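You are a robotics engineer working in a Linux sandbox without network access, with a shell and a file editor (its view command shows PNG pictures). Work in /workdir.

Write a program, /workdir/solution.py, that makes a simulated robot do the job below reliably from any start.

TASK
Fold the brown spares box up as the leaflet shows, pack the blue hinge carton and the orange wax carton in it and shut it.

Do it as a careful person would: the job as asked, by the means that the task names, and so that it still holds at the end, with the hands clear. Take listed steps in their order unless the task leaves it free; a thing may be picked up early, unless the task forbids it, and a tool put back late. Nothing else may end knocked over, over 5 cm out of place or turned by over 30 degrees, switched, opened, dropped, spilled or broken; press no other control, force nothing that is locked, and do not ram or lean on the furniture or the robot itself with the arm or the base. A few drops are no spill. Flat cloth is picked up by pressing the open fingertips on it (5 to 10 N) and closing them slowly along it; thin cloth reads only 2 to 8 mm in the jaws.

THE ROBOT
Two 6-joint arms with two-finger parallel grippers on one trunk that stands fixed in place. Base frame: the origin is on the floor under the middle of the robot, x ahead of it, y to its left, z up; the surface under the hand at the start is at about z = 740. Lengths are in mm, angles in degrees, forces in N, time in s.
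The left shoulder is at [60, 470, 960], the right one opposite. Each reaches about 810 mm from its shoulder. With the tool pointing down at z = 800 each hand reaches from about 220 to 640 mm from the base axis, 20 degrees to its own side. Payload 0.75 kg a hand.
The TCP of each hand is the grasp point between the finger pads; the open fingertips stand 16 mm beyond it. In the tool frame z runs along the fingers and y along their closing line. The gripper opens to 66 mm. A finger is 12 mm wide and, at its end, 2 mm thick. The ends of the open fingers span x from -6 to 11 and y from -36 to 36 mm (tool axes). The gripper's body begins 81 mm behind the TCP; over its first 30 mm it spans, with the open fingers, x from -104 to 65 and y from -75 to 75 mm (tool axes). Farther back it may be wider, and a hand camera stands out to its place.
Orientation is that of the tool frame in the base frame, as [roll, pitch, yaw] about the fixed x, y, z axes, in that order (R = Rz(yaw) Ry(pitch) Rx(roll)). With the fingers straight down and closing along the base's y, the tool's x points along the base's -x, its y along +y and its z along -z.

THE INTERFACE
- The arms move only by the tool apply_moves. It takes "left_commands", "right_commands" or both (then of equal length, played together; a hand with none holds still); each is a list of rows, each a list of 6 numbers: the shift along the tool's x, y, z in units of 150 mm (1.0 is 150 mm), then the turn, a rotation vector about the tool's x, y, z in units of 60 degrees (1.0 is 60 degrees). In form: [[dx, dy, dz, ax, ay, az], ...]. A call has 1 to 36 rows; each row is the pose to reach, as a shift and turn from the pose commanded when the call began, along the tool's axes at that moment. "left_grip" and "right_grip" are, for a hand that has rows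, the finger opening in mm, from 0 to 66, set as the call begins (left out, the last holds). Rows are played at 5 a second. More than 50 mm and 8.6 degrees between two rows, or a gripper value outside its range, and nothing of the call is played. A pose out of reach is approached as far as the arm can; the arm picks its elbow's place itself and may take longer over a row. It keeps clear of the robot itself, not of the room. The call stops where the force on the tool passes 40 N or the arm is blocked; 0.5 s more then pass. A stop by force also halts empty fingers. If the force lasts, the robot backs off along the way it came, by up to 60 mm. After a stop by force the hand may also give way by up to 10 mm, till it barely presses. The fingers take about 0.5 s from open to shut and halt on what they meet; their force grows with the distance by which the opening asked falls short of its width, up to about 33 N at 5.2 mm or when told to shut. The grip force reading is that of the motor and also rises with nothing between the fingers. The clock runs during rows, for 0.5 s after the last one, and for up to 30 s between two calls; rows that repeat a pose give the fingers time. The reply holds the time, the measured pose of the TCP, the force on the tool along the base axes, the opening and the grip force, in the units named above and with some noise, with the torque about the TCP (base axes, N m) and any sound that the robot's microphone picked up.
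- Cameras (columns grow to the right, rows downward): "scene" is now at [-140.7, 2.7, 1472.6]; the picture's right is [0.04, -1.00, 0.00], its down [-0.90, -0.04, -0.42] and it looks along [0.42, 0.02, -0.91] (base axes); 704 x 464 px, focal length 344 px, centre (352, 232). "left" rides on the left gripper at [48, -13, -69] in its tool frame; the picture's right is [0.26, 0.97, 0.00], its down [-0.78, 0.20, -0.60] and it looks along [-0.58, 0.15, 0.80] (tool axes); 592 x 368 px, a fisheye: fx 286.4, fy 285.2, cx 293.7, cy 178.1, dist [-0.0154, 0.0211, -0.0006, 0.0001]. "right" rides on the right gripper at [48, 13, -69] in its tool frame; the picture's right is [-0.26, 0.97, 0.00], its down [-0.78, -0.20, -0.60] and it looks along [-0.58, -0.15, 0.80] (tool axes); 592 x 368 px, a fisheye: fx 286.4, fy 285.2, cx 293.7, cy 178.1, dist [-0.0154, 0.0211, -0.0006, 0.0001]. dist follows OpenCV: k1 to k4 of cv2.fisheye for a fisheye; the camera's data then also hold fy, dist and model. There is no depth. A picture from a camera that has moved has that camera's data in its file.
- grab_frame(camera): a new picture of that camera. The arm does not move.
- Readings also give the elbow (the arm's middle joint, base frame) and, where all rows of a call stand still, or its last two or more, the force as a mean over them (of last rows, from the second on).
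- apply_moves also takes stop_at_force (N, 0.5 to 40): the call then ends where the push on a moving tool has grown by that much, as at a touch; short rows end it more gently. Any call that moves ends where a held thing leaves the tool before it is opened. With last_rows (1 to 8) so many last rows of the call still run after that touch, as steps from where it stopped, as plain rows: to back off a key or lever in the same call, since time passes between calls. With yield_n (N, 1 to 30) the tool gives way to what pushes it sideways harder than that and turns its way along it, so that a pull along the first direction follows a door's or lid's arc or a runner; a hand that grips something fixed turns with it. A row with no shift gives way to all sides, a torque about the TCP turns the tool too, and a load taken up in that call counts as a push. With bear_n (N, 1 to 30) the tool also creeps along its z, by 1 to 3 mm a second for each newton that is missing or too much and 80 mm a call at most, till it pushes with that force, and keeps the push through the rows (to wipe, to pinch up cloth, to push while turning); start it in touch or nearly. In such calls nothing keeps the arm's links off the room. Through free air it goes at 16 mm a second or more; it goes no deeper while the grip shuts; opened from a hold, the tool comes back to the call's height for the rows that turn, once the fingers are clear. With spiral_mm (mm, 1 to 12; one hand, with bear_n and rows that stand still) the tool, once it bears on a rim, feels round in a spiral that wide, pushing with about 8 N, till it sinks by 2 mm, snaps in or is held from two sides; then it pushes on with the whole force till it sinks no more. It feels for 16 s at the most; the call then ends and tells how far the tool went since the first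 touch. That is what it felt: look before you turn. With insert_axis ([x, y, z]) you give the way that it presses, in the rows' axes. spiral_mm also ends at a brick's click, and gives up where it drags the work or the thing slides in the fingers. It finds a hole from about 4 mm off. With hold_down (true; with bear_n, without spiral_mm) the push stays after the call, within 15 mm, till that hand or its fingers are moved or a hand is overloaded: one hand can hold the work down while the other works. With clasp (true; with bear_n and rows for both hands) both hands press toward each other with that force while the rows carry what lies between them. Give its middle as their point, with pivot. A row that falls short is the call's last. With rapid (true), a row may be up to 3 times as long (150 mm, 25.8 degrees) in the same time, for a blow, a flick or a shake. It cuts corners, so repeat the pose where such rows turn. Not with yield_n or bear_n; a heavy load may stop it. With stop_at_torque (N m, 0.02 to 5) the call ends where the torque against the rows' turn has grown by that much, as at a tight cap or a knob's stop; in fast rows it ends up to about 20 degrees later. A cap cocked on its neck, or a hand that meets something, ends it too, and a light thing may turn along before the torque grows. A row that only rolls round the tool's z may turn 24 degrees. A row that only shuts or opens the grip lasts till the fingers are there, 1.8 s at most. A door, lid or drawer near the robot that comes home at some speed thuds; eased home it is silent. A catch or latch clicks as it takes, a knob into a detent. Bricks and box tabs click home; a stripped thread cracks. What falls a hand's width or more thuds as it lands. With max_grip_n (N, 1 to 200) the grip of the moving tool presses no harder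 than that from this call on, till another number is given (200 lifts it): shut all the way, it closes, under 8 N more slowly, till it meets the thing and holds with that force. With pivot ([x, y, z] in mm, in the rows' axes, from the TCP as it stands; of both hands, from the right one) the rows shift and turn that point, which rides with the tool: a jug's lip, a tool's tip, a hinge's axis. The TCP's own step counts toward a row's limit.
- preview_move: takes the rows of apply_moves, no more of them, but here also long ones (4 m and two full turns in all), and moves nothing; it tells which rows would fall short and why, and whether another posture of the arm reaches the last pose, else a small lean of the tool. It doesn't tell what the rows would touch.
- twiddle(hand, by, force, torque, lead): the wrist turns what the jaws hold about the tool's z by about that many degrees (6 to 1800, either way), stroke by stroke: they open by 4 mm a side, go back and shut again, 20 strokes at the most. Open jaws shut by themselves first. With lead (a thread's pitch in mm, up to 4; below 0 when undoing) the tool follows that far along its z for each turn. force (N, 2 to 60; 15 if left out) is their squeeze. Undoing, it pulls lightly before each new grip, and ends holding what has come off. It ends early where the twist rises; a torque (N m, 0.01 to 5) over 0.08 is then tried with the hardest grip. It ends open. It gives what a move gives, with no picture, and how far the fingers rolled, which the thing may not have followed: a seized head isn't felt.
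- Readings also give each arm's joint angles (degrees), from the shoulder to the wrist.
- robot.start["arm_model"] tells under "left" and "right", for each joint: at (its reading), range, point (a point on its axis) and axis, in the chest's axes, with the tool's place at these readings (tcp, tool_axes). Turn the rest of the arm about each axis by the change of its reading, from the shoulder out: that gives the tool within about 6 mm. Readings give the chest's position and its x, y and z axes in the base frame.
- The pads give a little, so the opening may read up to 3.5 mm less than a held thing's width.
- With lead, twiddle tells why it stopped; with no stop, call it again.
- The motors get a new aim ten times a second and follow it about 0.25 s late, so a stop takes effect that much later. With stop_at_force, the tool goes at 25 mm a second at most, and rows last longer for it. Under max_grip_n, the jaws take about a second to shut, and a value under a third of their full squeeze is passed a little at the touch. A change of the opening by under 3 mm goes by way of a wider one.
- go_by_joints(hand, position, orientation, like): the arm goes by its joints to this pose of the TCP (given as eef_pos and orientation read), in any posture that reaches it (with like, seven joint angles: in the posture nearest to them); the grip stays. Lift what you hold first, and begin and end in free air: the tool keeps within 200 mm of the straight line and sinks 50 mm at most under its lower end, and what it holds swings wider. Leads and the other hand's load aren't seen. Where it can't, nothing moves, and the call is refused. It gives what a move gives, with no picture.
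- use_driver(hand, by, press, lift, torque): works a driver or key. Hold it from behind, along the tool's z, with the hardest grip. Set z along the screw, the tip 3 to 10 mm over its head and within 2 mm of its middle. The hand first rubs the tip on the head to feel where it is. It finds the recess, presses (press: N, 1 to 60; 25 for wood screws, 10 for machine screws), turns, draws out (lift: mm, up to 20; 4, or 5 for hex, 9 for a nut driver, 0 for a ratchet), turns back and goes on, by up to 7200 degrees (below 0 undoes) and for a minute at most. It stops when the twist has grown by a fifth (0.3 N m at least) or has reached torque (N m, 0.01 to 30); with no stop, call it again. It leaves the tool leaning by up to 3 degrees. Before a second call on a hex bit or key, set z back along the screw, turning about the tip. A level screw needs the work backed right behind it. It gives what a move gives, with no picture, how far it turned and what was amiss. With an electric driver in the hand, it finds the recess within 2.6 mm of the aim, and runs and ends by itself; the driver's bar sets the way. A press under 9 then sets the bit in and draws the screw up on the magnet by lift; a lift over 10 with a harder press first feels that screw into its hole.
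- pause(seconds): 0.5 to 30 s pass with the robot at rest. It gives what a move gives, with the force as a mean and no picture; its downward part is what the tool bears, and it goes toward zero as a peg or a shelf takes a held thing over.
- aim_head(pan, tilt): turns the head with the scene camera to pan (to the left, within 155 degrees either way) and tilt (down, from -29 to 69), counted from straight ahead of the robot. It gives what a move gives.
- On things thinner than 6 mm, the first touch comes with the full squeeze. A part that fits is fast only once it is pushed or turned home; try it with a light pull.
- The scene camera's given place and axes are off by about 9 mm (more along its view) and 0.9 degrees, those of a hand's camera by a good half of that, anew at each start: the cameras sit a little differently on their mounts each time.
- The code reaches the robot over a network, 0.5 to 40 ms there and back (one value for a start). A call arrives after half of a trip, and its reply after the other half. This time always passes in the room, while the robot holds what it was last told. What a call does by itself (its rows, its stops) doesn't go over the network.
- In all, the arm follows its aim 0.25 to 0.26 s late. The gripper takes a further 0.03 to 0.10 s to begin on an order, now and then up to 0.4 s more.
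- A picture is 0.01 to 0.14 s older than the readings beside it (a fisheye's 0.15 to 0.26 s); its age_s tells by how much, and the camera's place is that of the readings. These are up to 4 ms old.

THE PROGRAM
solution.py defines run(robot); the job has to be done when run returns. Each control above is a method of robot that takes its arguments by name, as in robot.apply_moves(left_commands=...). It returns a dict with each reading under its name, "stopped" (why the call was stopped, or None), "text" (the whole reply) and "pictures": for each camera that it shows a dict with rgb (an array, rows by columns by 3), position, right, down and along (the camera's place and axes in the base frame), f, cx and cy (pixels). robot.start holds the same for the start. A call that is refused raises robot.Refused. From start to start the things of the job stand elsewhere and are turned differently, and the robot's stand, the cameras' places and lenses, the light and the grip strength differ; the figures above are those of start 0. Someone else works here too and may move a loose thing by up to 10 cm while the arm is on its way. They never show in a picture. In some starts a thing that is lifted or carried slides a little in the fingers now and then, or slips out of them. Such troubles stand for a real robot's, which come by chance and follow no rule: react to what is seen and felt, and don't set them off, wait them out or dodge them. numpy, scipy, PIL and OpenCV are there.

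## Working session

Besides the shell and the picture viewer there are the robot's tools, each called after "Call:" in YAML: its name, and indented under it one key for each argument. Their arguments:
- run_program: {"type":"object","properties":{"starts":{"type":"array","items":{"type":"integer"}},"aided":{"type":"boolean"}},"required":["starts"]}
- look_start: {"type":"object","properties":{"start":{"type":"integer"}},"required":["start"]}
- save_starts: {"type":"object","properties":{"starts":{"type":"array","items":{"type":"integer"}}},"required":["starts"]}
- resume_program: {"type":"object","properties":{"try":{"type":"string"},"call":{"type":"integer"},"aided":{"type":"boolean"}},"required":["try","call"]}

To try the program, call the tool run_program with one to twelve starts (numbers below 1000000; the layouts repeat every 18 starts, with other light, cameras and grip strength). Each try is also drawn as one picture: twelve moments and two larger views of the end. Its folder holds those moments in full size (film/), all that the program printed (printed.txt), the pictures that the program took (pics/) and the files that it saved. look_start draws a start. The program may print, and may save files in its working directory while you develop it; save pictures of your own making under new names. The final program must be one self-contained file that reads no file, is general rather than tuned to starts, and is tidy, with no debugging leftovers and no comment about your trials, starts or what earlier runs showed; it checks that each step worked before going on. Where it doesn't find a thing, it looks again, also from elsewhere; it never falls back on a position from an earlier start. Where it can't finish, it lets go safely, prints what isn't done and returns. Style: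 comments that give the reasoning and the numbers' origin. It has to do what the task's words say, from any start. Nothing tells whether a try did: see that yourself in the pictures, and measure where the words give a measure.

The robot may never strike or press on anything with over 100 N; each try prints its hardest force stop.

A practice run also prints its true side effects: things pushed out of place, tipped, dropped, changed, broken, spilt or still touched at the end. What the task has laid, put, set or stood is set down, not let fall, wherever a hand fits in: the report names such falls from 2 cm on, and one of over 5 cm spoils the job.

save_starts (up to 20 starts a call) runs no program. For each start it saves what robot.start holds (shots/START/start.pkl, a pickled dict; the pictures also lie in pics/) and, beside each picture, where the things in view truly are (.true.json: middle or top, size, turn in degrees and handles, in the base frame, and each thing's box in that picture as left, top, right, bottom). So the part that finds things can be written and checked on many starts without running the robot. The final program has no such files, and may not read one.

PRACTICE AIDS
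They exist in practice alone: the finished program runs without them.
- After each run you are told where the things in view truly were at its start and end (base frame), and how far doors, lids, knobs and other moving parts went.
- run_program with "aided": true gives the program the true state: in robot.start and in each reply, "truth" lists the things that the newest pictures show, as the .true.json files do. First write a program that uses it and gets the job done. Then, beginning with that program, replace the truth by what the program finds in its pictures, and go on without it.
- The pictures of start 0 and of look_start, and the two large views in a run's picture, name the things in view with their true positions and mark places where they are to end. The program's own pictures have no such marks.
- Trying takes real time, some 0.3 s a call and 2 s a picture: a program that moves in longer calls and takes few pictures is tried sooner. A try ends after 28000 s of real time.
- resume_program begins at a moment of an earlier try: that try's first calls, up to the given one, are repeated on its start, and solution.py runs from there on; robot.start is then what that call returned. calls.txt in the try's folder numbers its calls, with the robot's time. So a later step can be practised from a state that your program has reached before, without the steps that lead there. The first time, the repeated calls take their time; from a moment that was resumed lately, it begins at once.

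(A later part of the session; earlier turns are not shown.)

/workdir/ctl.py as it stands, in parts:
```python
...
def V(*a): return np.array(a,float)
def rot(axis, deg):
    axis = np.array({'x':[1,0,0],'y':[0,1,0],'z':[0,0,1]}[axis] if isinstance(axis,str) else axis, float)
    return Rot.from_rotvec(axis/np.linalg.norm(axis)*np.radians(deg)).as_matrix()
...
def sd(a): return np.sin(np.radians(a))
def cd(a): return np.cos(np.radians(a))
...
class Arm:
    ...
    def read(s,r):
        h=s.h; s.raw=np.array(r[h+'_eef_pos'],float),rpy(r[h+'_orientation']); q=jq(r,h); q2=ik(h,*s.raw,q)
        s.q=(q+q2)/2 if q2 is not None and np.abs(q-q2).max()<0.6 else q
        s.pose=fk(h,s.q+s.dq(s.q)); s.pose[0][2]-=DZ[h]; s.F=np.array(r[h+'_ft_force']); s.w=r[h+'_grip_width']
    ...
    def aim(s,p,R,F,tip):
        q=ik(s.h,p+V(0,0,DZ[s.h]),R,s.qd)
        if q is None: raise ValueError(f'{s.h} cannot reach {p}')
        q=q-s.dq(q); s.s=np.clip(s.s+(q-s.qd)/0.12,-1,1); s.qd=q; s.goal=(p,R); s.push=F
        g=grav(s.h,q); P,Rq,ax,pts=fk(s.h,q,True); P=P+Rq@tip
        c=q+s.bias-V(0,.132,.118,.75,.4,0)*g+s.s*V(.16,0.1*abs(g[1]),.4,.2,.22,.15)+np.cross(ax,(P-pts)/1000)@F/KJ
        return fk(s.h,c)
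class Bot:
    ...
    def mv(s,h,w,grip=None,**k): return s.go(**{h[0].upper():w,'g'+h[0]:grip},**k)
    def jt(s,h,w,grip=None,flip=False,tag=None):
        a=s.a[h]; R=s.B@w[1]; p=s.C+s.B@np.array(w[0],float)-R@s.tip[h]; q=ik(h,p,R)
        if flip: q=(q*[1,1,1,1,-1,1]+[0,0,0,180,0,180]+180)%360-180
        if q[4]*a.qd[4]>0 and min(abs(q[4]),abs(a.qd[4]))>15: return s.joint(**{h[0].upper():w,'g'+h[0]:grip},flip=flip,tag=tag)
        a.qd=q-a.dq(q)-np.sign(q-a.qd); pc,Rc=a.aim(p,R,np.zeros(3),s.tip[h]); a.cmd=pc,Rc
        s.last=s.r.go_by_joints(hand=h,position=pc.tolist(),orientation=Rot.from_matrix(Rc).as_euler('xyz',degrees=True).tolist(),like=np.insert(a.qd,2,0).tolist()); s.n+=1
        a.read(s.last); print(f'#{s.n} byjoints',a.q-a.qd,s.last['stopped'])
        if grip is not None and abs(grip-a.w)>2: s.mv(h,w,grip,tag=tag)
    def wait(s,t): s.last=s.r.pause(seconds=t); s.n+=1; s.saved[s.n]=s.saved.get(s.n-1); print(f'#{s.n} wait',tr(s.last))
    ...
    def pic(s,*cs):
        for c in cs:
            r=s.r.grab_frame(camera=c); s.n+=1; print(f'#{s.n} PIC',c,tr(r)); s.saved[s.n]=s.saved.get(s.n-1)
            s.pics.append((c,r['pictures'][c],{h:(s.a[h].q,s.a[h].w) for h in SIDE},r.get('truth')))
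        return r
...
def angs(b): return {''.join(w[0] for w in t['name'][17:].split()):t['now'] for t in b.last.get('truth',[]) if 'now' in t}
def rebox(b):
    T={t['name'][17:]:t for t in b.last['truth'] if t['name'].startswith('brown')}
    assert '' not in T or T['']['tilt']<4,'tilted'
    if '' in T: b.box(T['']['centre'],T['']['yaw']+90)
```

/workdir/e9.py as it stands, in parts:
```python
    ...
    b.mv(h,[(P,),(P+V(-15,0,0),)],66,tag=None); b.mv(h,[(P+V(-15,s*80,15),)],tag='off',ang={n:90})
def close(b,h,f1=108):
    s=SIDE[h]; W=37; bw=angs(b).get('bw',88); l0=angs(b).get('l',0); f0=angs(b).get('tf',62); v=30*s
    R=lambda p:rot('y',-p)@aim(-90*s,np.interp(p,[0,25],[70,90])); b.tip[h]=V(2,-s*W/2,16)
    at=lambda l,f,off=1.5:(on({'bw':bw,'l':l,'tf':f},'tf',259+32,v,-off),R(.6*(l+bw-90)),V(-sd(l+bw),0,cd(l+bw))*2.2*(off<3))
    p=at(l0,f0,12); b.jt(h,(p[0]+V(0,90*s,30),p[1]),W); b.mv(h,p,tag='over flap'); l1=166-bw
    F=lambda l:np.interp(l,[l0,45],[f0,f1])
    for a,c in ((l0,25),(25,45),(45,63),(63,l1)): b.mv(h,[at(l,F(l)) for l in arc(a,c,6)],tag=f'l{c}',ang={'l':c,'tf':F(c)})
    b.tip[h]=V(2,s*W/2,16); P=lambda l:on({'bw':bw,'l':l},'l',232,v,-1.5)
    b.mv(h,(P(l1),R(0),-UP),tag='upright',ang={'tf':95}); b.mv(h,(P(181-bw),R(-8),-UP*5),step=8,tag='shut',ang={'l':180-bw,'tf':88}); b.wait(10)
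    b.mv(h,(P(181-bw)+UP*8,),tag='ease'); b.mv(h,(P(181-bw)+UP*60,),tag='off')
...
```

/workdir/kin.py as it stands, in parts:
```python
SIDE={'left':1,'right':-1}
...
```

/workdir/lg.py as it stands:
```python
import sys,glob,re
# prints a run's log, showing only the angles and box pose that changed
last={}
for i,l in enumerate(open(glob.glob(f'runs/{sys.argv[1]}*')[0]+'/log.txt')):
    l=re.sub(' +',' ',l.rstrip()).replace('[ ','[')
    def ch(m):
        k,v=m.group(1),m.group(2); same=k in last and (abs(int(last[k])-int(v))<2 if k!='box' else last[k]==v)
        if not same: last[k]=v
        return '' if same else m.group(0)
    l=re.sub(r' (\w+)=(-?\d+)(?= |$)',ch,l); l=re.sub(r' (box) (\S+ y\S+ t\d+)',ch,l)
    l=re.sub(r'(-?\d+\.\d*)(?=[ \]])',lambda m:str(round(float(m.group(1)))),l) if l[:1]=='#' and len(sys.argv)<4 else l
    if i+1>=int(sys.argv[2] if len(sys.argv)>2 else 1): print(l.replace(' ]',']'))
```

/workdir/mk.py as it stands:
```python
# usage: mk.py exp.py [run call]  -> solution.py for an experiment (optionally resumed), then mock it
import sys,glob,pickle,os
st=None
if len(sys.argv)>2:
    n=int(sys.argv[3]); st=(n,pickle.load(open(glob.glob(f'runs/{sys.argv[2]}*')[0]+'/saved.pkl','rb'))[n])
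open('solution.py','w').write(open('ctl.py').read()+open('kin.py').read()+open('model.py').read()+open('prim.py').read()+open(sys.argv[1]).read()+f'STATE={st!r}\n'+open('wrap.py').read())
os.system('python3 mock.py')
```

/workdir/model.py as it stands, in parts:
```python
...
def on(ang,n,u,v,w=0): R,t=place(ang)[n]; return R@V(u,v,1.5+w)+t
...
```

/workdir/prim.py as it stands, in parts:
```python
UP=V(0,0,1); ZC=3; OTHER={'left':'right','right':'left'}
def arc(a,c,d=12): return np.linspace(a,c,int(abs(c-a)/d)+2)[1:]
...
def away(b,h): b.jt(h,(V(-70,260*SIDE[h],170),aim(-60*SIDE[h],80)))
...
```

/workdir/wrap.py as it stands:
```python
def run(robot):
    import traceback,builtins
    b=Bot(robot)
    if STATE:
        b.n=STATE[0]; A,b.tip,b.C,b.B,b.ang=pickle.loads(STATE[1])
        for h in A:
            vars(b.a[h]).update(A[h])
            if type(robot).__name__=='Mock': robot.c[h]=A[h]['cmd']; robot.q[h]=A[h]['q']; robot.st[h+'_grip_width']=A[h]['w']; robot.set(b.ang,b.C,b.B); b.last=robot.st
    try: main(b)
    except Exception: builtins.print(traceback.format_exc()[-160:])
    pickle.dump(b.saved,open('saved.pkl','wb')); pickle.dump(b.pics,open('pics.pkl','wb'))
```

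```bash
cd /workdir; python3 - <<'E'
s=open('/workdir/e9.py').read()
i=s.index('def close'); open('/workdir/prim.py','a').write(s[:i])
open('/workdir/e9.py','w').write('''def close(b,h,f1=112):
    s=SIDE[h]; W=44; bw=angs(b).get('bw',88); l0=angs(b).get('l',0); f0=angs(b).get('tf',62); v=15*s
    R=lambda p:rot('y',-p)@aim(-90*s,78); b.tip[h]=V(4,-s*W/2,16)
    def at(l,f,off=1.5,N=0,T=0,bw=90): return (on({'bw':bw,'l':l,'tf':f},'tf',259+32,v,-off),R(max(l-33,-5)),V(-cd(l),0,-sd(l))*N+V(sd(l),0,-cd(l))*T)
    p=at(l0,f0,12,bw=bw); b.jt(h,(p[0]+V(0,90*s,30),p[1]),W); b.mv(h,p,tag='over flap')
    b.mv(h,[at(14,f0+10,N=1.5,T=2),at(22,90,N=1.5,T=6),at(28,f1,N=1.5,T=8)],step=12,tag='bend',ang={'l':28,'tf':f1})
    b.tip[h]=V(4,-s*37/2,16); b.mv(h,[at(28,f1,N=1.5,T=8)]*2,35,max_grip_n=200,tag='pinch'); b.mv(h,at(28,f1,N=1.5),tag='free')
    for a,c in ((28,60),(60,75)): b.mv(h,[at(l,f1,N=2) for l in arc(a,c,6)],tag=f'l{c}',ang={'l':c})
    b.tip[h]=V(4,s*37/2,16); P=lambda l:on({'bw':90,'l':l},'l',227,v,-1.5)
    b.mv(h,(P(77),R(0),-UP*2),tag='upright',ang={'tf':95}); b.mv(h,None,60,tag='open'); b.mv(h,(P(91),R(-8),-UP*6),step=8,tag='shut',ang={'l':90,'tf':88}); b.wait(20)
    b.mv(h,(P(91)+UP*10,),tag='ease'); b.mv(h,(P(91)+UP*60,),tag='off')
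def main(b):
    rebox(b); close(b,'right'); away(b,'right'); b.wait(10); b.pic('scene')
''')
E
Q=1 python3 mk.py e9.py 049 276
```

```text
#277 None | r[38, 34, 50, 17, 91, -49]
e: raise ValueError(f'{s.h} cannot reach {p}')
                  ^^^^^^^^^^^^^^^^^^^^^^^^^^^^^^^^^^^^^^^^^^^
ValueError: right cannot reach [445.5 -10.4 975.2]

mock ok 1 calls 0 pics 4 s
```

```bash
cd /workdir; sed -i "s/R=lambda p:rot('y',-p)@aim(-90\*s,78)/R=lambda p,el=78:rot('y',-p)@aim(-90*s,el)/; s/R(max(l-33,-5)),V/R(max(l-33,-5),np.interp(l,[0,28],[62,78])),V/" e9.py; Q=1 python3 mk.py e9.py 049 276
```

```text
#277 None | r[33, 25, 69, 31, 74, -59]
#278 over flap | r[41, 40, 50, 29, 74, -49]
#279 bend | r[50, 39, 61, 16, 73, -39] | r.f--l -1@47
#280 pinch | r[51, 38, 62, 16, 73, -39] | r.f--l -1@45
#281 free | r[51, 38, 62, 16, 73, -39] | r.f--l -1@45
#282 l60 | r[66, 28, 94, -26, 39, -3] | r.f--l -1@42
#283 l75 | r[73, 33, 100, -59, 39, 29] | r.f--l -1@42
#284 upright | r[57, 35, 82, 12, 53, -35]
#285 open | r[57, 35, 82, 12, 53, -35] | r.f--l -1@17
#286 shut | r[54, 39, 78, 20, 58, -40] | r.f--l -1@17
#288 ease | r[54, 38, 77, 20, 59, -40]
#289 off | r[54, 34, 74, 19, 66, -38]
#290 None | r[43, -9, 127, 8, 51, -17]
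mock ok 16 calls 1 pics 21 s
```

Call:
resume_program:
  try: "049_start3"
  call: 276
  aided: true

```text
start 3: the program ran to its end; ended at 587 s after 16 calls; force stops 0; side effects: none; picture: runs/050_start3/film.png
truly, at the start (base frame, mm): brown spares box middle [304.0, 30.0, 741.0], turned -93.0 degrees; blue hinge carton middle [433.0, 365.0, 749.0], turned 136.0 degrees; brown spares box inside top [308.0, 30.0, 743.0], turned -93.0 degrees; orange wax carton middle [458.0, -264.0, 749.0], turned 51.0 degrees; brown spares box left wall top middle [314.0, 205.0, 741.0], turned to 0.0 degrees (shut 90.0, open 0.0); brown spares box left outer wall middle [312.0, 170.0, 741.0], turned to 0.0 degrees (shut 90.0, open 0.0); brown spares box left back ear middle [408.0, 159.0, 741.0], turned to 0.0 degrees (shut 90.0, open 0.0); brown spares box left inner wall middle [316.0, 239.0, 741.0], turned to 0.0 degrees (shut 90.0, open 0.0); brown spares box right outer wall middle [296.0, -110.0, 741.0], turned to 0.0 degrees (shut 90.0, open 0.0); brown spares box right back ear middle [392.0, -110.0, 741.0], turned to 0.0 degrees (shut 90.0, open 0.0); brown spares box right wall top middle [294.0, -144.0, 741.0], turned to 0.0 degrees (shut 90.0, open 0.0); brown spares box right inner wall middle [292.0, -179.0, 741.0], turned to 0.0 degrees (shut 90.0, open 0.0); brown spares box right front ear middle [199.0, -99.0, 741.0], turned to -0.0 degrees (shut 90.0, open 0.0); brown spares box left front ear middle [215.0, 170.0, 741.0], turned to -0.0 degrees (shut 90.0, open 0.0); brown spares box left lid wing middle [507.0, 139.0, 741.0], turned to 0.0 degrees (shut 90.0, open 0.0); brown spares box back wall middle [402.0, 24.0,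 741.0], turned to -0.0 degrees (shut 90.0, open 0.0)
truly, at the end (base frame, mm): brown spares box middle [356.0, 7.0, 741.0], turned -91.0 degrees; blue hinge carton middle [356.0, 45.0, 752.0], turned -180.0 degrees; brown spares box inside top [360.0, 7.0, 743.0], turned -91.0 degrees; orange wax carton middle [354.0, -32.0, 752.0], turned -1.0 degrees; brown spares box right wall top middle [353.0, -98.0, 805.0], turned to 83.5 degrees (shut 90.0, open 0.0); brown spares box left wall top middle [358.0, 112.0, 805.0], turned to 83.0 degrees (shut 90.0, open 0.0); brown spares box right front ear middle [316.0, -97.0, 772.0], turned to 89.6 degrees (shut 90.0, open 0.0); brown spares box right outer wall middle [353.0, -102.0, 773.0], turned to 89.6 degrees (shut 90.0, open 0.0); brown spares box left outer wall middle [358.0, 115.0, 773.0], turned to 89.6 degrees (shut 90.0, open 0.0); brown spares box right lid wing middle [353.0, -91.0, 779.0], turned to 89.1 degrees (shut 90.0, open 0.0); brown spares box right inner wall middle [353.0, -95.0, 774.0], turned to 95.8 degrees (shut 90.0, open 0.0); brown spares box left lid wing middle [357.0, 104.0, 779.0], turned to 89.1 degrees (shut 90.0, open 0.0); brown spares box left inner wall middle [358.0, 108.0, 774.0], turned to 96.3 degrees (shut 90.0, open 0.0); brown spares box left back ear middle [394.0, 111.0, 771.0], turned to 89.6 degrees (shut 90.0, open 0.0); brown spares box lid middle [356.0, 7.0, 802.0], turned to 90.9 degrees (shut 90.0, open 0.0); brown spares box front wall middle [289.0, 8.0, 773.0], turned to 89.2 degrees (shut 90.0, open 0.0)
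truly, parts that move: brown spares box left wall top turns from 90 (shut) to 0 (open) degrees: 0 at the start, 0 to 83 on the way, 83 at the end; brown spares box left outer wall turns from 90 (shut) to 0 (open) degrees: 0 at the start, 0 to 89.6 on the way, 89.6 at the end; brown spares box left back ear turns from 90 (shut) to 0 (open) degrees: 0 at the start, 0 to 89.6 on the way, 89.6 at the end; brown spares box left inner wall turns from 90 (shut) to 0 (open) degrees: 0 at the start, 0 to 96.3 on the way, 96.3 at the end; brown spares box right outer wall turns from 90 (shut) to 0 (open) degrees: 0 at the start, 0 to 89.6 on the way, 89.6 at the end; brown spares box right back ear turns from 90 (shut) to 0 (open) degrees: 0 at the start, 0 to 89.6 on the way, 89.6 at the end; brown spares box right wall top turns from 90 (shut) to 0 (open) degrees: 0 at the start, 0 to 83.5 on the way, 83.5 at the end; brown spares box right inner wall turns from 90 (shut) to 0 (open) degrees: 0 at the start, 0 to 96 on the way, 95.8 at the end
```

```bash
cd /workdir; python3 lg.py 050
```

```text
#278 over flap R [50 -14 221] e[-4 1 -1] F[-13 -13 -2] w44 box 364,4,741 y0 t0 bw=85 liw=96 llw=88 low=90 lwt=83 rbe=90 riw=96 rlw=86 row=90 rwt=83 tf=58
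#279 bend R [-13 -17 150] e[3 -2 -5] F[-10 -9 4] w44 bw=91 fw=91 l=23 rfe=90 tf=121
#280 pinch R [-8 -19 149] e[8 -4 -6] F[13 16 2] w36 box 360,1,741 y0 t0 tf=133
#281 free R [-17 -17 153] e[-1 -2 -2] F[9 9 -3] w36 box 348,4,742 y-1 t0 l=19
#282 l60 R [-57 -14 102] e[-5 2 4] F[-2 -1 9] w36 box 347,5,741 y-1 t0 l=54 rlw=88
#283 l75 R [-62 -12 65] e[-7 3 -1] F[0 0 5] w36 box 350,6,741 y-1 t0 l=74 tf=130
#284 upright R [-31 -11 95] e[-3 4 7] F[-8 -9 9] w40 box 354,7,741 y-1 t0 l=71 tf=109
#285 open R [-32 -12 90] e[-4 4 2] F[-3 0 6] w60 box 355,7,741 y-1 t0 l=73 tf=102
#286 shut R [-34 -14 67] e[-4 1 2] F[-7 -7 11] w60 fw=89 l=91 tf=89
#287 wait box 356,7,741 y-1 t0
#288 ease R [-28 -17 76] e[2 -2 2] F[6 8 -5] w59.8
#289 off R [-27 -18 125] e[4 -3 0] F[2 3 -7] w59.8
#291 wait lbe=90
#292 PIC scene
```

View /workdir/runs/050_start3/film.png

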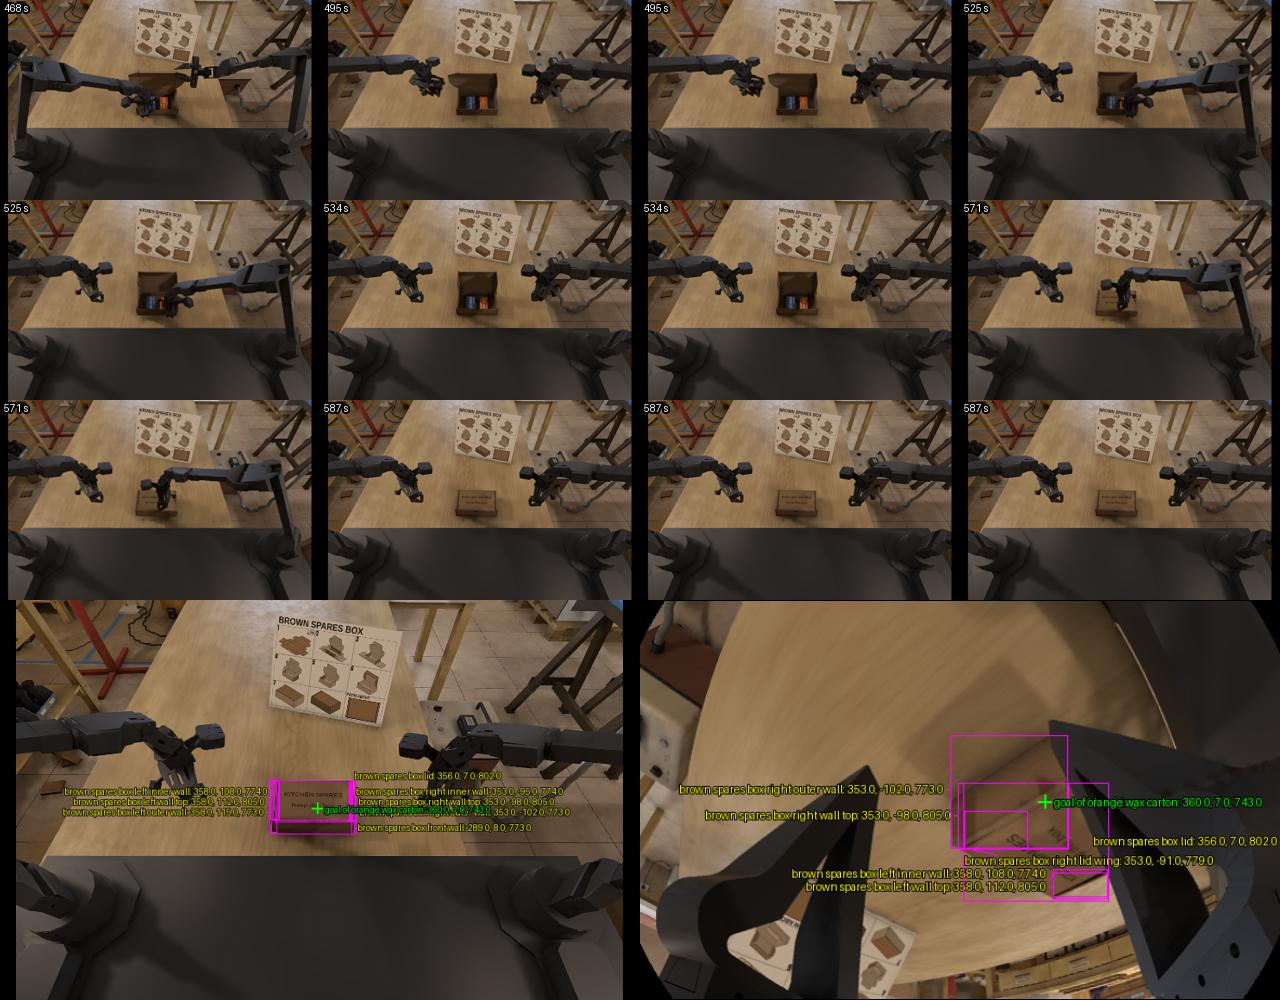

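```bash
cd /workdir; cat e9.py | sed '/^def main/,$d' >> prim.py
cat vis0.py; echo -------; cat flat.py; echo ------; cat calib_fit.py; ls runs/008*; ls runs/008_start3/pics | head -40
```

```text
import numpy as np, cv2, pickle, json
from scipy.spatial.transform import Rotation as Rot
from scipy.optimize import least_squares
np.set_printoptions(precision=1, suppress=True, linewidth=200)
def load(path):
    d=json.load(open(path+'.json')); d['rgb']=cv2.imread(path+'.png')[:,:,::-1].copy(); return d
def campose(p):
    R=np.array([p['right'],p['down'],p['along']]).T
    return np.array(p['position'],float), Rot.from_matrix(R).as_matrix()
def proj(p,P,pose=None):
    c,R=pose or campose(p)
    Q=(np.asarray(P,float)-c)@R
    if p.get('model')=='fisheye':
        r=np.hypot(Q[...,0],Q[...,1])+1e-9; th=np.arctan2(r,Q[...,2]); k=p['dist']
        td=th*(1+k[0]*th**2+k[1]*th**4+k[2]*th**6+k[3]*th**8)
        return np.stack([p['cx']+p['f']*td*Q[...,0]/r,p['cy']+p['fy']*td*Q[...,1]/r],-1)
    return np.stack([p['cx']+p['f']*Q[...,0]/Q[...,2],p['cy']+p['f']*Q[...,1]/Q[...,2]],-1)
def boxT(c,yaw):
    return np.array([c[0],c[1],743.]),Rot.from_euler('z',yaw+90,degrees=True).as_matrix()
def rect(p,pose,u0=-140,u1=330,v0=-260,v1=260,s=2):
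    U,V=np.meshgrid(np.arange(u1,u0,-1/s),np.arange(v1,v0,-1/s),indexing='ij')
    q=proj(p,np.stack([U,V,0*U],-1),pose).astype('float32')
    return cv2.remap(p['rgb'],q[...,0],q[...,1],cv2.INTER_CUBIC)
def inbox(p,T):
    c,R=campose(p); return T[1].T@(c-T[0]),T[1].T@R
-------
from vis0 import *
HALF=[(315,0),(315,70),(308,87),(292,94),(259,94),(251,98),(232,152),(192,152),(168,143),(146,126),(130,103),(127,140),(112,168),(70,168),(66.5,171.3),(61,172),(61,239.7),(-61,239.7),(-61,172),(-66.5,171.3),(-70,168),(-112,168),(-127,140),(-129,105),(-129,0)]
OUT=np.array(HALF+[(u,-v) for u,v in HALF[::-1]],float)
CRE=[((-66.5,-100),(-66.5,100)),((66.5,-100),(66.5,100)),((129.7,-95),(129.7,95)),((259,-90),(259,90))]
EDG=[((315,-65),(315,65)),((-129,100),(-129,20)),((-129,-20),(-129,-100))]
SLOT=[]
for s in (1,-1):
    CRE+=[((135,97.6*s),(248,97.6*s)),((72,105*s),(124,105*s)),((-72,105*s),(-124,105*s)),((-58,174.7*s),(58,174.7*s)),((-15,108.3*s),(15,108.3*s))]
    for e in [((20,239.7),(-20,239.7)),((62.7,182),(60.3,234)),((-60.3,234),(-62.7,182)),((110,168),(75,168)),((-75,168),(-110,168)),((230,152),(194,152))]:
        EDG.append(tuple((u,v*s) for u,v in e)[::s])
    SLOT+=[((68,112*s),(68,160*s)),((-68,112*s),(-68,160*s)),((25,101.9*s),(46,101.9*s)),((-25,101.9*s),(-46,101.9*s))]
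def pieces(lines,kind,L=30):
    o=[]
    for a,b in lines:
        a=np.r_[a,0.];b=np.r_[b,0.]; n=max(1,round(np.linalg.norm(b-a)/L))
        o+=[(a+(b-a)*k/n,a+(b-a)*(k+1)/n,kind) for k in range(n)]
    return o
SEG=pieces(CRE,0)+pieces(EDG,1)+pieces(SLOT,2)
def feats(p):
    r=p['rgb'].astype('float32'); L=np.log(r+5); Ls=cv2.GaussianBlur(L,(0,0),1.5)
    g=L.mean(-1); ch=L[...,1]-0.6*L[...,0]-0.4*L[...,2]; rb=Ls[...,0]-Ls[...,2]; gs=Ls.mean(-1)
    bright=gs>np.percentile(gs,60); ref=np.median(rb[bright]); gm=np.median(gs[bright])
    bad=((rb<ref-0.35)|(rb>ref+0.5)|(gs<gm-0.65)).astype('uint8')
    bad=cv2.dilate(cv2.morphologyEx(bad,cv2.MORPH_OPEN,np.ones((9,9))),np.ones((13,13)))
    return np.dstack([g,ch,1-bad]).astype('float32')
def samp(F,q): 
    sh=q.shape[:-1]; q=q.reshape(sh[0],-1,2).astype('float32')
    return cv2.remap(F,q[...,0],q[...,1],cv2.INTER_LINEAR).reshape(*sh,-1)
from scipy.ndimage import gaussian_filter1d as gf
def moved(pose,x,about=None):
    R=Rot.from_rotvec(np.radians(x[3:6])).as_matrix(); a=pose[0] if about is None else about
    return a+R@(pose[0]-a)+x[:3],R@pose[1]
def fit(p,pose,F=None,ranges=(20,12,6,4,3)):
    F=feats(p) if F is None else F
    A=np.array([s[0] for s in SEG]);B=np.array([s[1] for s in SEG]);K=np.array([s[2] for s in SEG])
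    T=(B-A)/np.linalg.norm(B-A,axis=1)[:,None]; N=np.cross(T,[0,0,1.]); M=(A+B)/2
    for rg in ranges:
        o=np.arange(-rg-7,rg+7.1,0.5); t=np.linspace(0,1,24)
        P=A[:,None,None]+(B-A)[:,None,None]*t[None,None,:,None]+N[:,None,None]*o[None,:,None,None]
        S=samp(F,proj(p,P,pose)); ok=S[...,2].min(2)>0.99
        g=S[...,0].mean(2); ch=S[...,1].mean(2)
        resp=np.where(K[:,None]==1,gf(ch,3,axis=1,order=1)*7.5/0.04,(gf(g,3,axis=1)-gf(g,10,axis=1))/-0.04)
        ok=cv2.erode(ok.astype('uint8'),np.ones((1,25)))>0
        resp=np.where(ok&(np.abs(o)<=rg),resp,-1); i=resp.argmax(1); n=np.arange(len(i)); sc=resp[n,i]
        good=(sc>0.35)&(resp[n,i-1]>-1)&(resp[n,np.minimum(i+1,len(o)-1)]>-1)
        if good.sum()<8: return pose,0,9
        q=proj(p,(M+N*o[i][:,None])[good],pose)
        def res(x):
            ps=moved(pose,x); a=proj(p,(M-T)[good],ps); b=proj(p,(M+T)[good],ps); d=(b-a)/np.linalg.norm(b-a,axis=1)[:,None]
            return np.r_[d[:,0]*(q-a)[:,1]-d[:,1]*(q-a)[:,0],x/[20,20,20,5,5,5]]
        r=least_squares(res,np.zeros(6),loss='cauchy',f_scale=rg/4); pose=moved(pose,r.x); e=np.abs(r.fun[:-6])
    fit.obs=((M-T)[good],(M+T)[good],q)
    return pose,(e<1.5).sum(),np.median(e)
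def coarse(p,pose,F,S=3.):
    us=np.arange(-200,380,S); vs=np.arange(-310,310,S); U,V=np.meshgrid(us,vs,indexing='ij'); G=np.stack([U,V,0*U],-1)
    px=lambda a:np.round((np.array(a)[:,::-1]-[vs[0],us[0]])/S*16).astype('int32')
    m=cv2.fillPoly(np.zeros(U.shape,'float32'),[px(OUT)],1,shift=4); c=cv2.polylines(np.zeros(U.shape,'float32'),[px(l) for l in CRE+SLOT],False,1,shift=4)
    bl=lambda a,s:cv2.GaussianBlur(a,(0,0),s)
    T=np.dstack([-(bl(c,1)-bl(c,3))*4,bl(m,1)-bl(m,5)])[18:-18,18:-18]; best=(-1,)
    for yaw in np.arange(-9,9.1,1.5):
        ps=moved(pose,np.r_[0,0,0,0,0,yaw]); I=samp(F,proj(p,G,ps)); w=(I[...,2]>0.99).astype('float32')
        hp=lambda a,s:w*(a-bl(a*w,s)/(bl(w,s)+1e-3))
        I=np.dstack([np.clip(hp(I[...,0],3),-.06,.06),np.clip(hp(I[...,1],5),-.03,.03)*2])
        C=cv2.matchTemplate(I,T,cv2.TM_CCORR); k=np.unravel_index(C.argmax(),C.shape)
        if C[k]>best[0]: best=(C[k],(ps[0]-np.r_[(np.array(k)-18)*S,0],ps[1]))
    return best[1]
def locate(p,pose):
    F=feats(p); return fit(p,coarse(p,pose,F),F,(12,8,5,3,3))
fit.obs=None
------
from flat import *
exec(open('kin.py').read())
np.set_printoptions(precision=2)
def grav(h,q):
    p,R,ax,pts=fk(h,q,True)
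    ms=[(0.8,pts[1]+0.7*(pts[2]-pts[1]),1),(0.85,pts[2]+0.6*(pts[3]-pts[2]),2),(0.9,pts[3]+0.45*(p-pts[3]),4)]
    return np.array([sum(m*np.cross((c-pts[j])/1000,[0,0,-9.81])@ax[j] for m,c,k in ms if k>=j) for j in range(6)])
for run in ['008_start3','008_start21']:
  L=pickle.load(open(f'runs/{run}/log.pkl','rb')); T=boxT([304,30],-93.3)
  for H in SIDE:
    D=[]
    for h,p,r,c in L:
        if h!=H or p is None: continue
        P=np.array(r[h+'_eef_pos']);R=Rot.from_euler('xyz',r[h+'_orientation'],degrees=True).as_matrix(); q=ik(h,P,R,jq(r,h))
        cp=campose(p); D.append(dict(p=p,q=q,F=feats(p),m=(R.T@(cp[0]-P),R.T@cp[1]),g=grav(h,q)))
    def pred(d,x):
        dq=x[:6].copy(); dq[[1,2,3,4]]+=x[12:16]*d['g'][[1,2,3,4]]; dq[[3,4]]+=x[16:18]*np.tanh(d['g'][[3,4]]/0.05)
        P,R=fk(H,d['q']+dq); m=moved(d['m'],x[6:12])
        return T[1].T@(P+R@m[0]-T[0]),T[1].T@R@m[1]
    x=np.zeros(18)
    def res(x,sig):
        o=[]
        for d in D:
            if d['n']<nmin: continue
            ps=pred(d,x); A,B,q=d['obs']; a=proj(d['p'],A,ps); b=proj(d['p'],B,ps); t=(b-a)/np.linalg.norm(b-a,axis=1)[:,None]
            o.append(t[:,0]*(q-a)[:,1]-t[:,1]*(q-a)[:,0])
        return np.r_[np.concatenate(o),x/sig]
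    full=np.array([3]*6+[3]*3+[.5]*3+[1]*6,float)
    for it in range(3):
        nmin=22 if it==0 else 12
        for d in D:
            d['ps'],d['n'],e=locate(d['p'],pred(d,x)) if it==0 else fit(d['p'],pred(d,x),d['F'],(8,5,3)); d['obs']=fit.obs
        r=least_squares(res,x,args=(full,),loss='soft_l1'); x=r.x
    print(run,H,[d['n'].item() if d['n'] else 0 for d in D],np.std([d['m'][0] for d in D],0))
    for name,off in [('full',[]),('noback',[16,17]),('noflex',range(12,18))]:
        sig=full.copy(); sig[list(off)]=1e-4; x0=x.copy(); x0[list(off)]=0
        r=least_squares(res,x0,args=(sig,),loss='soft_l1',x_scale=sig)
        print(' ',name,np.median(np.abs(r.fun)).round(2),r.x[:6],r.x[6:12],r.x[12:],'poserr',np.median([np.abs(pred(d,r.x)[0]-d['ps'][0]) for d in D if d['n']>22],0))
runs/008_start21:
calls.txt
film
film.png
log.pkl
log.txt
pics
printed.txt
solution.py

runs/008_start3:
calls.txt
film
film.png
log.pkl
log.txt
pics
printed.txt
solution.py
000_left.json
000_left.png
000_right.json
000_right.png
000_scene.json
000_scene.png
010_scene.json
010_scene.png
013_left.json
013_left.png
017_left.json
017_left.png
021_left.json
021_left.png
024_left.json
024_left.png
028_left.json
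028_left.png
038_left.json
038_left.png
041_left.json
041_left.png
045_left.json
045_left.png
048_left.json
048_left.png
052_left.json
052_left.png
062_left.json
062_left.png
066_left.json
066_left.png
069_left.json
069_left.png
073_left.json
073_left.png
076_left.json
076_left.png
086_left.json
086_left.png
```

```bash
cd /workdir; sed -n '/^def run/,$p;/^def main/,/^def run/p' runs/008_start3/solution.py | head -60; time python3 calib_fit.py; cat mont.py; python3 - <<'E'
import cv2,glob,numpy as np
fs=[f'shots/{i}/pics/000_scene.png' for i in range(18)]
ims=[cv2.resize(cv2.imread(f),None,fx=.66,fy=.66,interpolation=cv2.INTER_AREA) for f in fs]
ims=[cv2.putText(im[:215,50:420].copy(),str(i),(5,15),0,.5,(0,255,255)) for i,im in enumerate(ims)]
ims+= [ims[0]*0]*2
cv2.imwrite('v/a.png',np.vstack([np.hstack(ims[i:i+4]) for i in range(0,20,4)]))
E
```

```text
def run(robot):
    b,pic,at,where=setup(robot)
    log=[]; rng=np.random.default_rng(0)
    robot.aim_head(pan=0,tilt=55)
    for h in ('left','right'):
        r=robot.apply_moves(**{h+'_commands':[[0]*6]*2}); print(r[h+'_eef_pos'],r[h+'_orientation'],robot.start[h+'_eef_pos'],robot.start[h+'_orientation'])
        r=robot.preview_move(**{h+'_commands':[[0]*6,[-4,0,0,0,0,0]]}); print(r)
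        r=b.go(**{h:(b.cmd[h][0]+[0,0,30],b.cmd[h][1])},stop_at_force=0.5)
    park=dict(left=([330,430,1040],DOWN), right=([330,-430,1040],DOWN))
    b.go(**park)
    r=robot.grab_frame(camera='scene'); log.append(('scene',r['pictures']['scene'],None,None))
    for h in ('left','right'):
        s=SIDE[h]; n=0
        while n<22:
            R=rot('x',rng.uniform(-45,15)*s)@rot('y',rng.uniform(-15,45))@rot('z',-s*rng.uniform(-10,120))@DOWN
            al=R@[-0.58,0.15*s,0.8]
            if al[2]>-0.55: continue
            tgt=np.array([304+rng.uniform(-30,60),30+s*rng.uniform(0,130),743])
            p=tgt-(al+0.3*R[:,0])*rng.uniform(150,280)-R@[48,-13*s,-69]
            q=ik(h,p,R)
            if q is None or q[2]<30 or q[4]<20 or q[4]>110 or abs(q[3])>100 or p[2]<810 or p[0]<270: continue
            n+=1
            b.go(**{h:(p,R)}); b.play({h:[b.cmd[h]]*3})
            r=robot.grab_frame(camera=h); log.append((h,r['pictures'][h],{k:v for k,v in b.last.items() if k!='pictures'},b.cmd[h]))
            if n%5==0:
                for k in range(6):
                    b.go(**{h:(b.cmd[h][0]+rng.normal(size=3)*4,b.cmd[h][1])}); log.append((h,None,{k:v for k,v in b.last.items() if k!='pictures'},b.cmd[h]))
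        b.go(**{h:park[h]})
    pickle.dump(log,open('log.pkl','wb'))
_run=run
def run(robot):
    import traceback,builtins
    try: _run(robot)
    except Exception: builtins.print(traceback.format_exc()[-700:])
    robot.aim_head(pan=150,tilt=-20); robot.grab_frame(camera='scene')
008_start3 left [32, 45, 27, 30, 25, 37, 34, 25, 34, 33, 24, 35, 35, 21, 31, 33, 36, 39, 45, 38, 38, 28] [0.54 0.61 0.41]
  full 0.49 [-1.13 -0.99  0.41  3.26 -0.64  1.05] [ 2.8  -3.18 -4.52  0.18 -0.65 -0.03] [ 0.03  0.15  0.7   0.01  0.01 -0.11] poserr [0.88 1.23 0.82]
  noback 0.49 [-1.13 -1.    0.4   3.26 -0.56  1.06] [ 2.79 -3.18 -4.54  0.18 -0.64 -0.03] [ 0.03  0.15  0.73 -0.05  0.   -0.  ] poserr [0.89 1.21 0.83]
  noflex 0.63 [-1.09 -0.29  0.54  3.16 -0.34  1.03] [ 3.68 -3.66 -5.89  0.04 -0.83 -0.08] [ 0.  0.  0. -0.  0. -0.] poserr [0.88 0.96 1.1 ]
008_start3 right [35, 25, 31, 28, 32, 17, 43, 18, 37, 35, 27, 36, 29, 35, 40, 34, 23, 31, 36, 24, 33, 26] [0.3  0.41 0.21]
  full 0.45 [ 1.43  0.79 -0.38 -4.79  0.5  -0.92] [ 2.04  0.12 -1.48  0.14  0.08  0.02] [-0.04 -0.04 -0.83  0.56  0.04 -0.09] poserr [0.29 0.65 0.53]
  noback 0.47 [ 1.43  0.77 -0.5  -4.78  0.5  -0.92] [ 2.06  0.14 -1.49  0.15  0.1   0.03] [-0.04 -0.   -0.71  0.21  0.   -0.  ] poserr [0.27 0.64 0.56]
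  noflex 0.58 [ 1.38  0.09 -0.22 -4.69  0.4  -0.94] [ 1.59  0.12  0.18  0.11  0.16 -0.  ] [-0. -0. -0.  0. -0.  0.] poserr [0.56 0.72 0.6 ]
008_start21 left [29, 44, 25, 33, 26, 42, 36, 21, 38, 35, 23, 36, 32, 15, 28, 34, 39, 42, 48, 40, 35, 25] [0.56 0.22 0.33]
  full 0.43 [-1.14 -0.86  0.5   3.32 -0.65  0.04] [ 0.59 -6.8  -2.2  -0.19 -0.31 -0.01] [ 0.03  0.05  0.47 -0.03 -0.01 -0.15] poserr [0.75 1.02 0.47]
  noback 0.42 [-1.14 -0.89  0.51  3.32 -0.53  0.05] [ 0.58 -6.8  -2.24 -0.19 -0.3  -0.01] [ 0.04  0.05  0.45 -0.1  -0.   -0.  ] poserr [0.77 1.05 0.47]
  noflex 0.58 [-1.1  -0.3   0.42  3.25 -0.36  0.02] [ 1.15 -7.1  -2.92 -0.29 -0.42 -0.07] [ 0.  0.  0. -0.  0. -0.] poserr [0.68 1.04 0.48]
008_start21 right [32, 25, 26, 27, 29, 17, 37, 19, 38, 34, 30, 36, 29, 35, 40, 35, 21, 25, 33, 22, 29, 24] [0.3  0.24 0.18]
  full 0.38 [ 1.47  0.82 -0.43 -4.85  0.68 -0.86] [-7.16 -2.86  2.54  0.31 -0.19 -0.01] [-0.04 -0.02 -0.72  0.11  0.11 -0.02] poserr [0.55 0.9  0.51]
  noback 0.4 [ 1.46  0.86 -0.48 -4.82  0.68 -0.86] [-7.11 -2.87  2.6   0.29 -0.18 -0.01] [-0.04 -0.01 -0.31  0.03  0.   -0.  ] poserr [0.51 0.87 0.5 ]
  noflex 0.45 [ 1.44  0.21 -0.24 -4.79  0.54 -0.88] [-7.45 -2.94  3.56  0.23 -0.11 -0.03] [-0. -0. -0.  0. -0.  0.] poserr [0.43 1.23 0.59]
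import sys,cv2,glob,numpy as np
# usage: mont.py run scale cols [from to]
run=glob.glob(f'runs/{sys.argv[1]}*')[0]; sc=float(sys.argv[2]); cols=int(sys.argv[3])
fs=sorted(f for f in glob.glob(run+'/pics/*.png') if '/000_' not in f)
if len(sys.argv)>4: fs=eval('fs['+sys.argv[4]+']') if ':' in sys.argv[4] else [fs[int(i)] for i in sys.argv[4].split(',')]
ims=[]
for f in fs:
    im=cv2.imread(f)
    if 'scene' in f: im=cv2.resize(im[130:314,204:500],(592,368),interpolation=cv2.INTER_CUBIC)
    else: im=im[::-1,::-1]
    im=(255*(im/255)**0.8).astype('uint8')
    im=cv2.resize(im,None,fx=sc,fy=sc,interpolation=cv2.INTER_CUBIC if sc>1 else cv2.INTER_AREA)
    cv2.putText(im,f.split('/')[-1][:-4],(3,14),0,0.5,(0,255,255),1); ims.append(im)
while len(ims)%cols: ims.append(0*ims[0])
cv2.imwrite('v/a.png',np.vstack([np.hstack(ims[i:i+cols]) for i in range(0,len(ims),cols)]))
real	0m32.048s
user	0m37.665s
sys	0m0.632s
```

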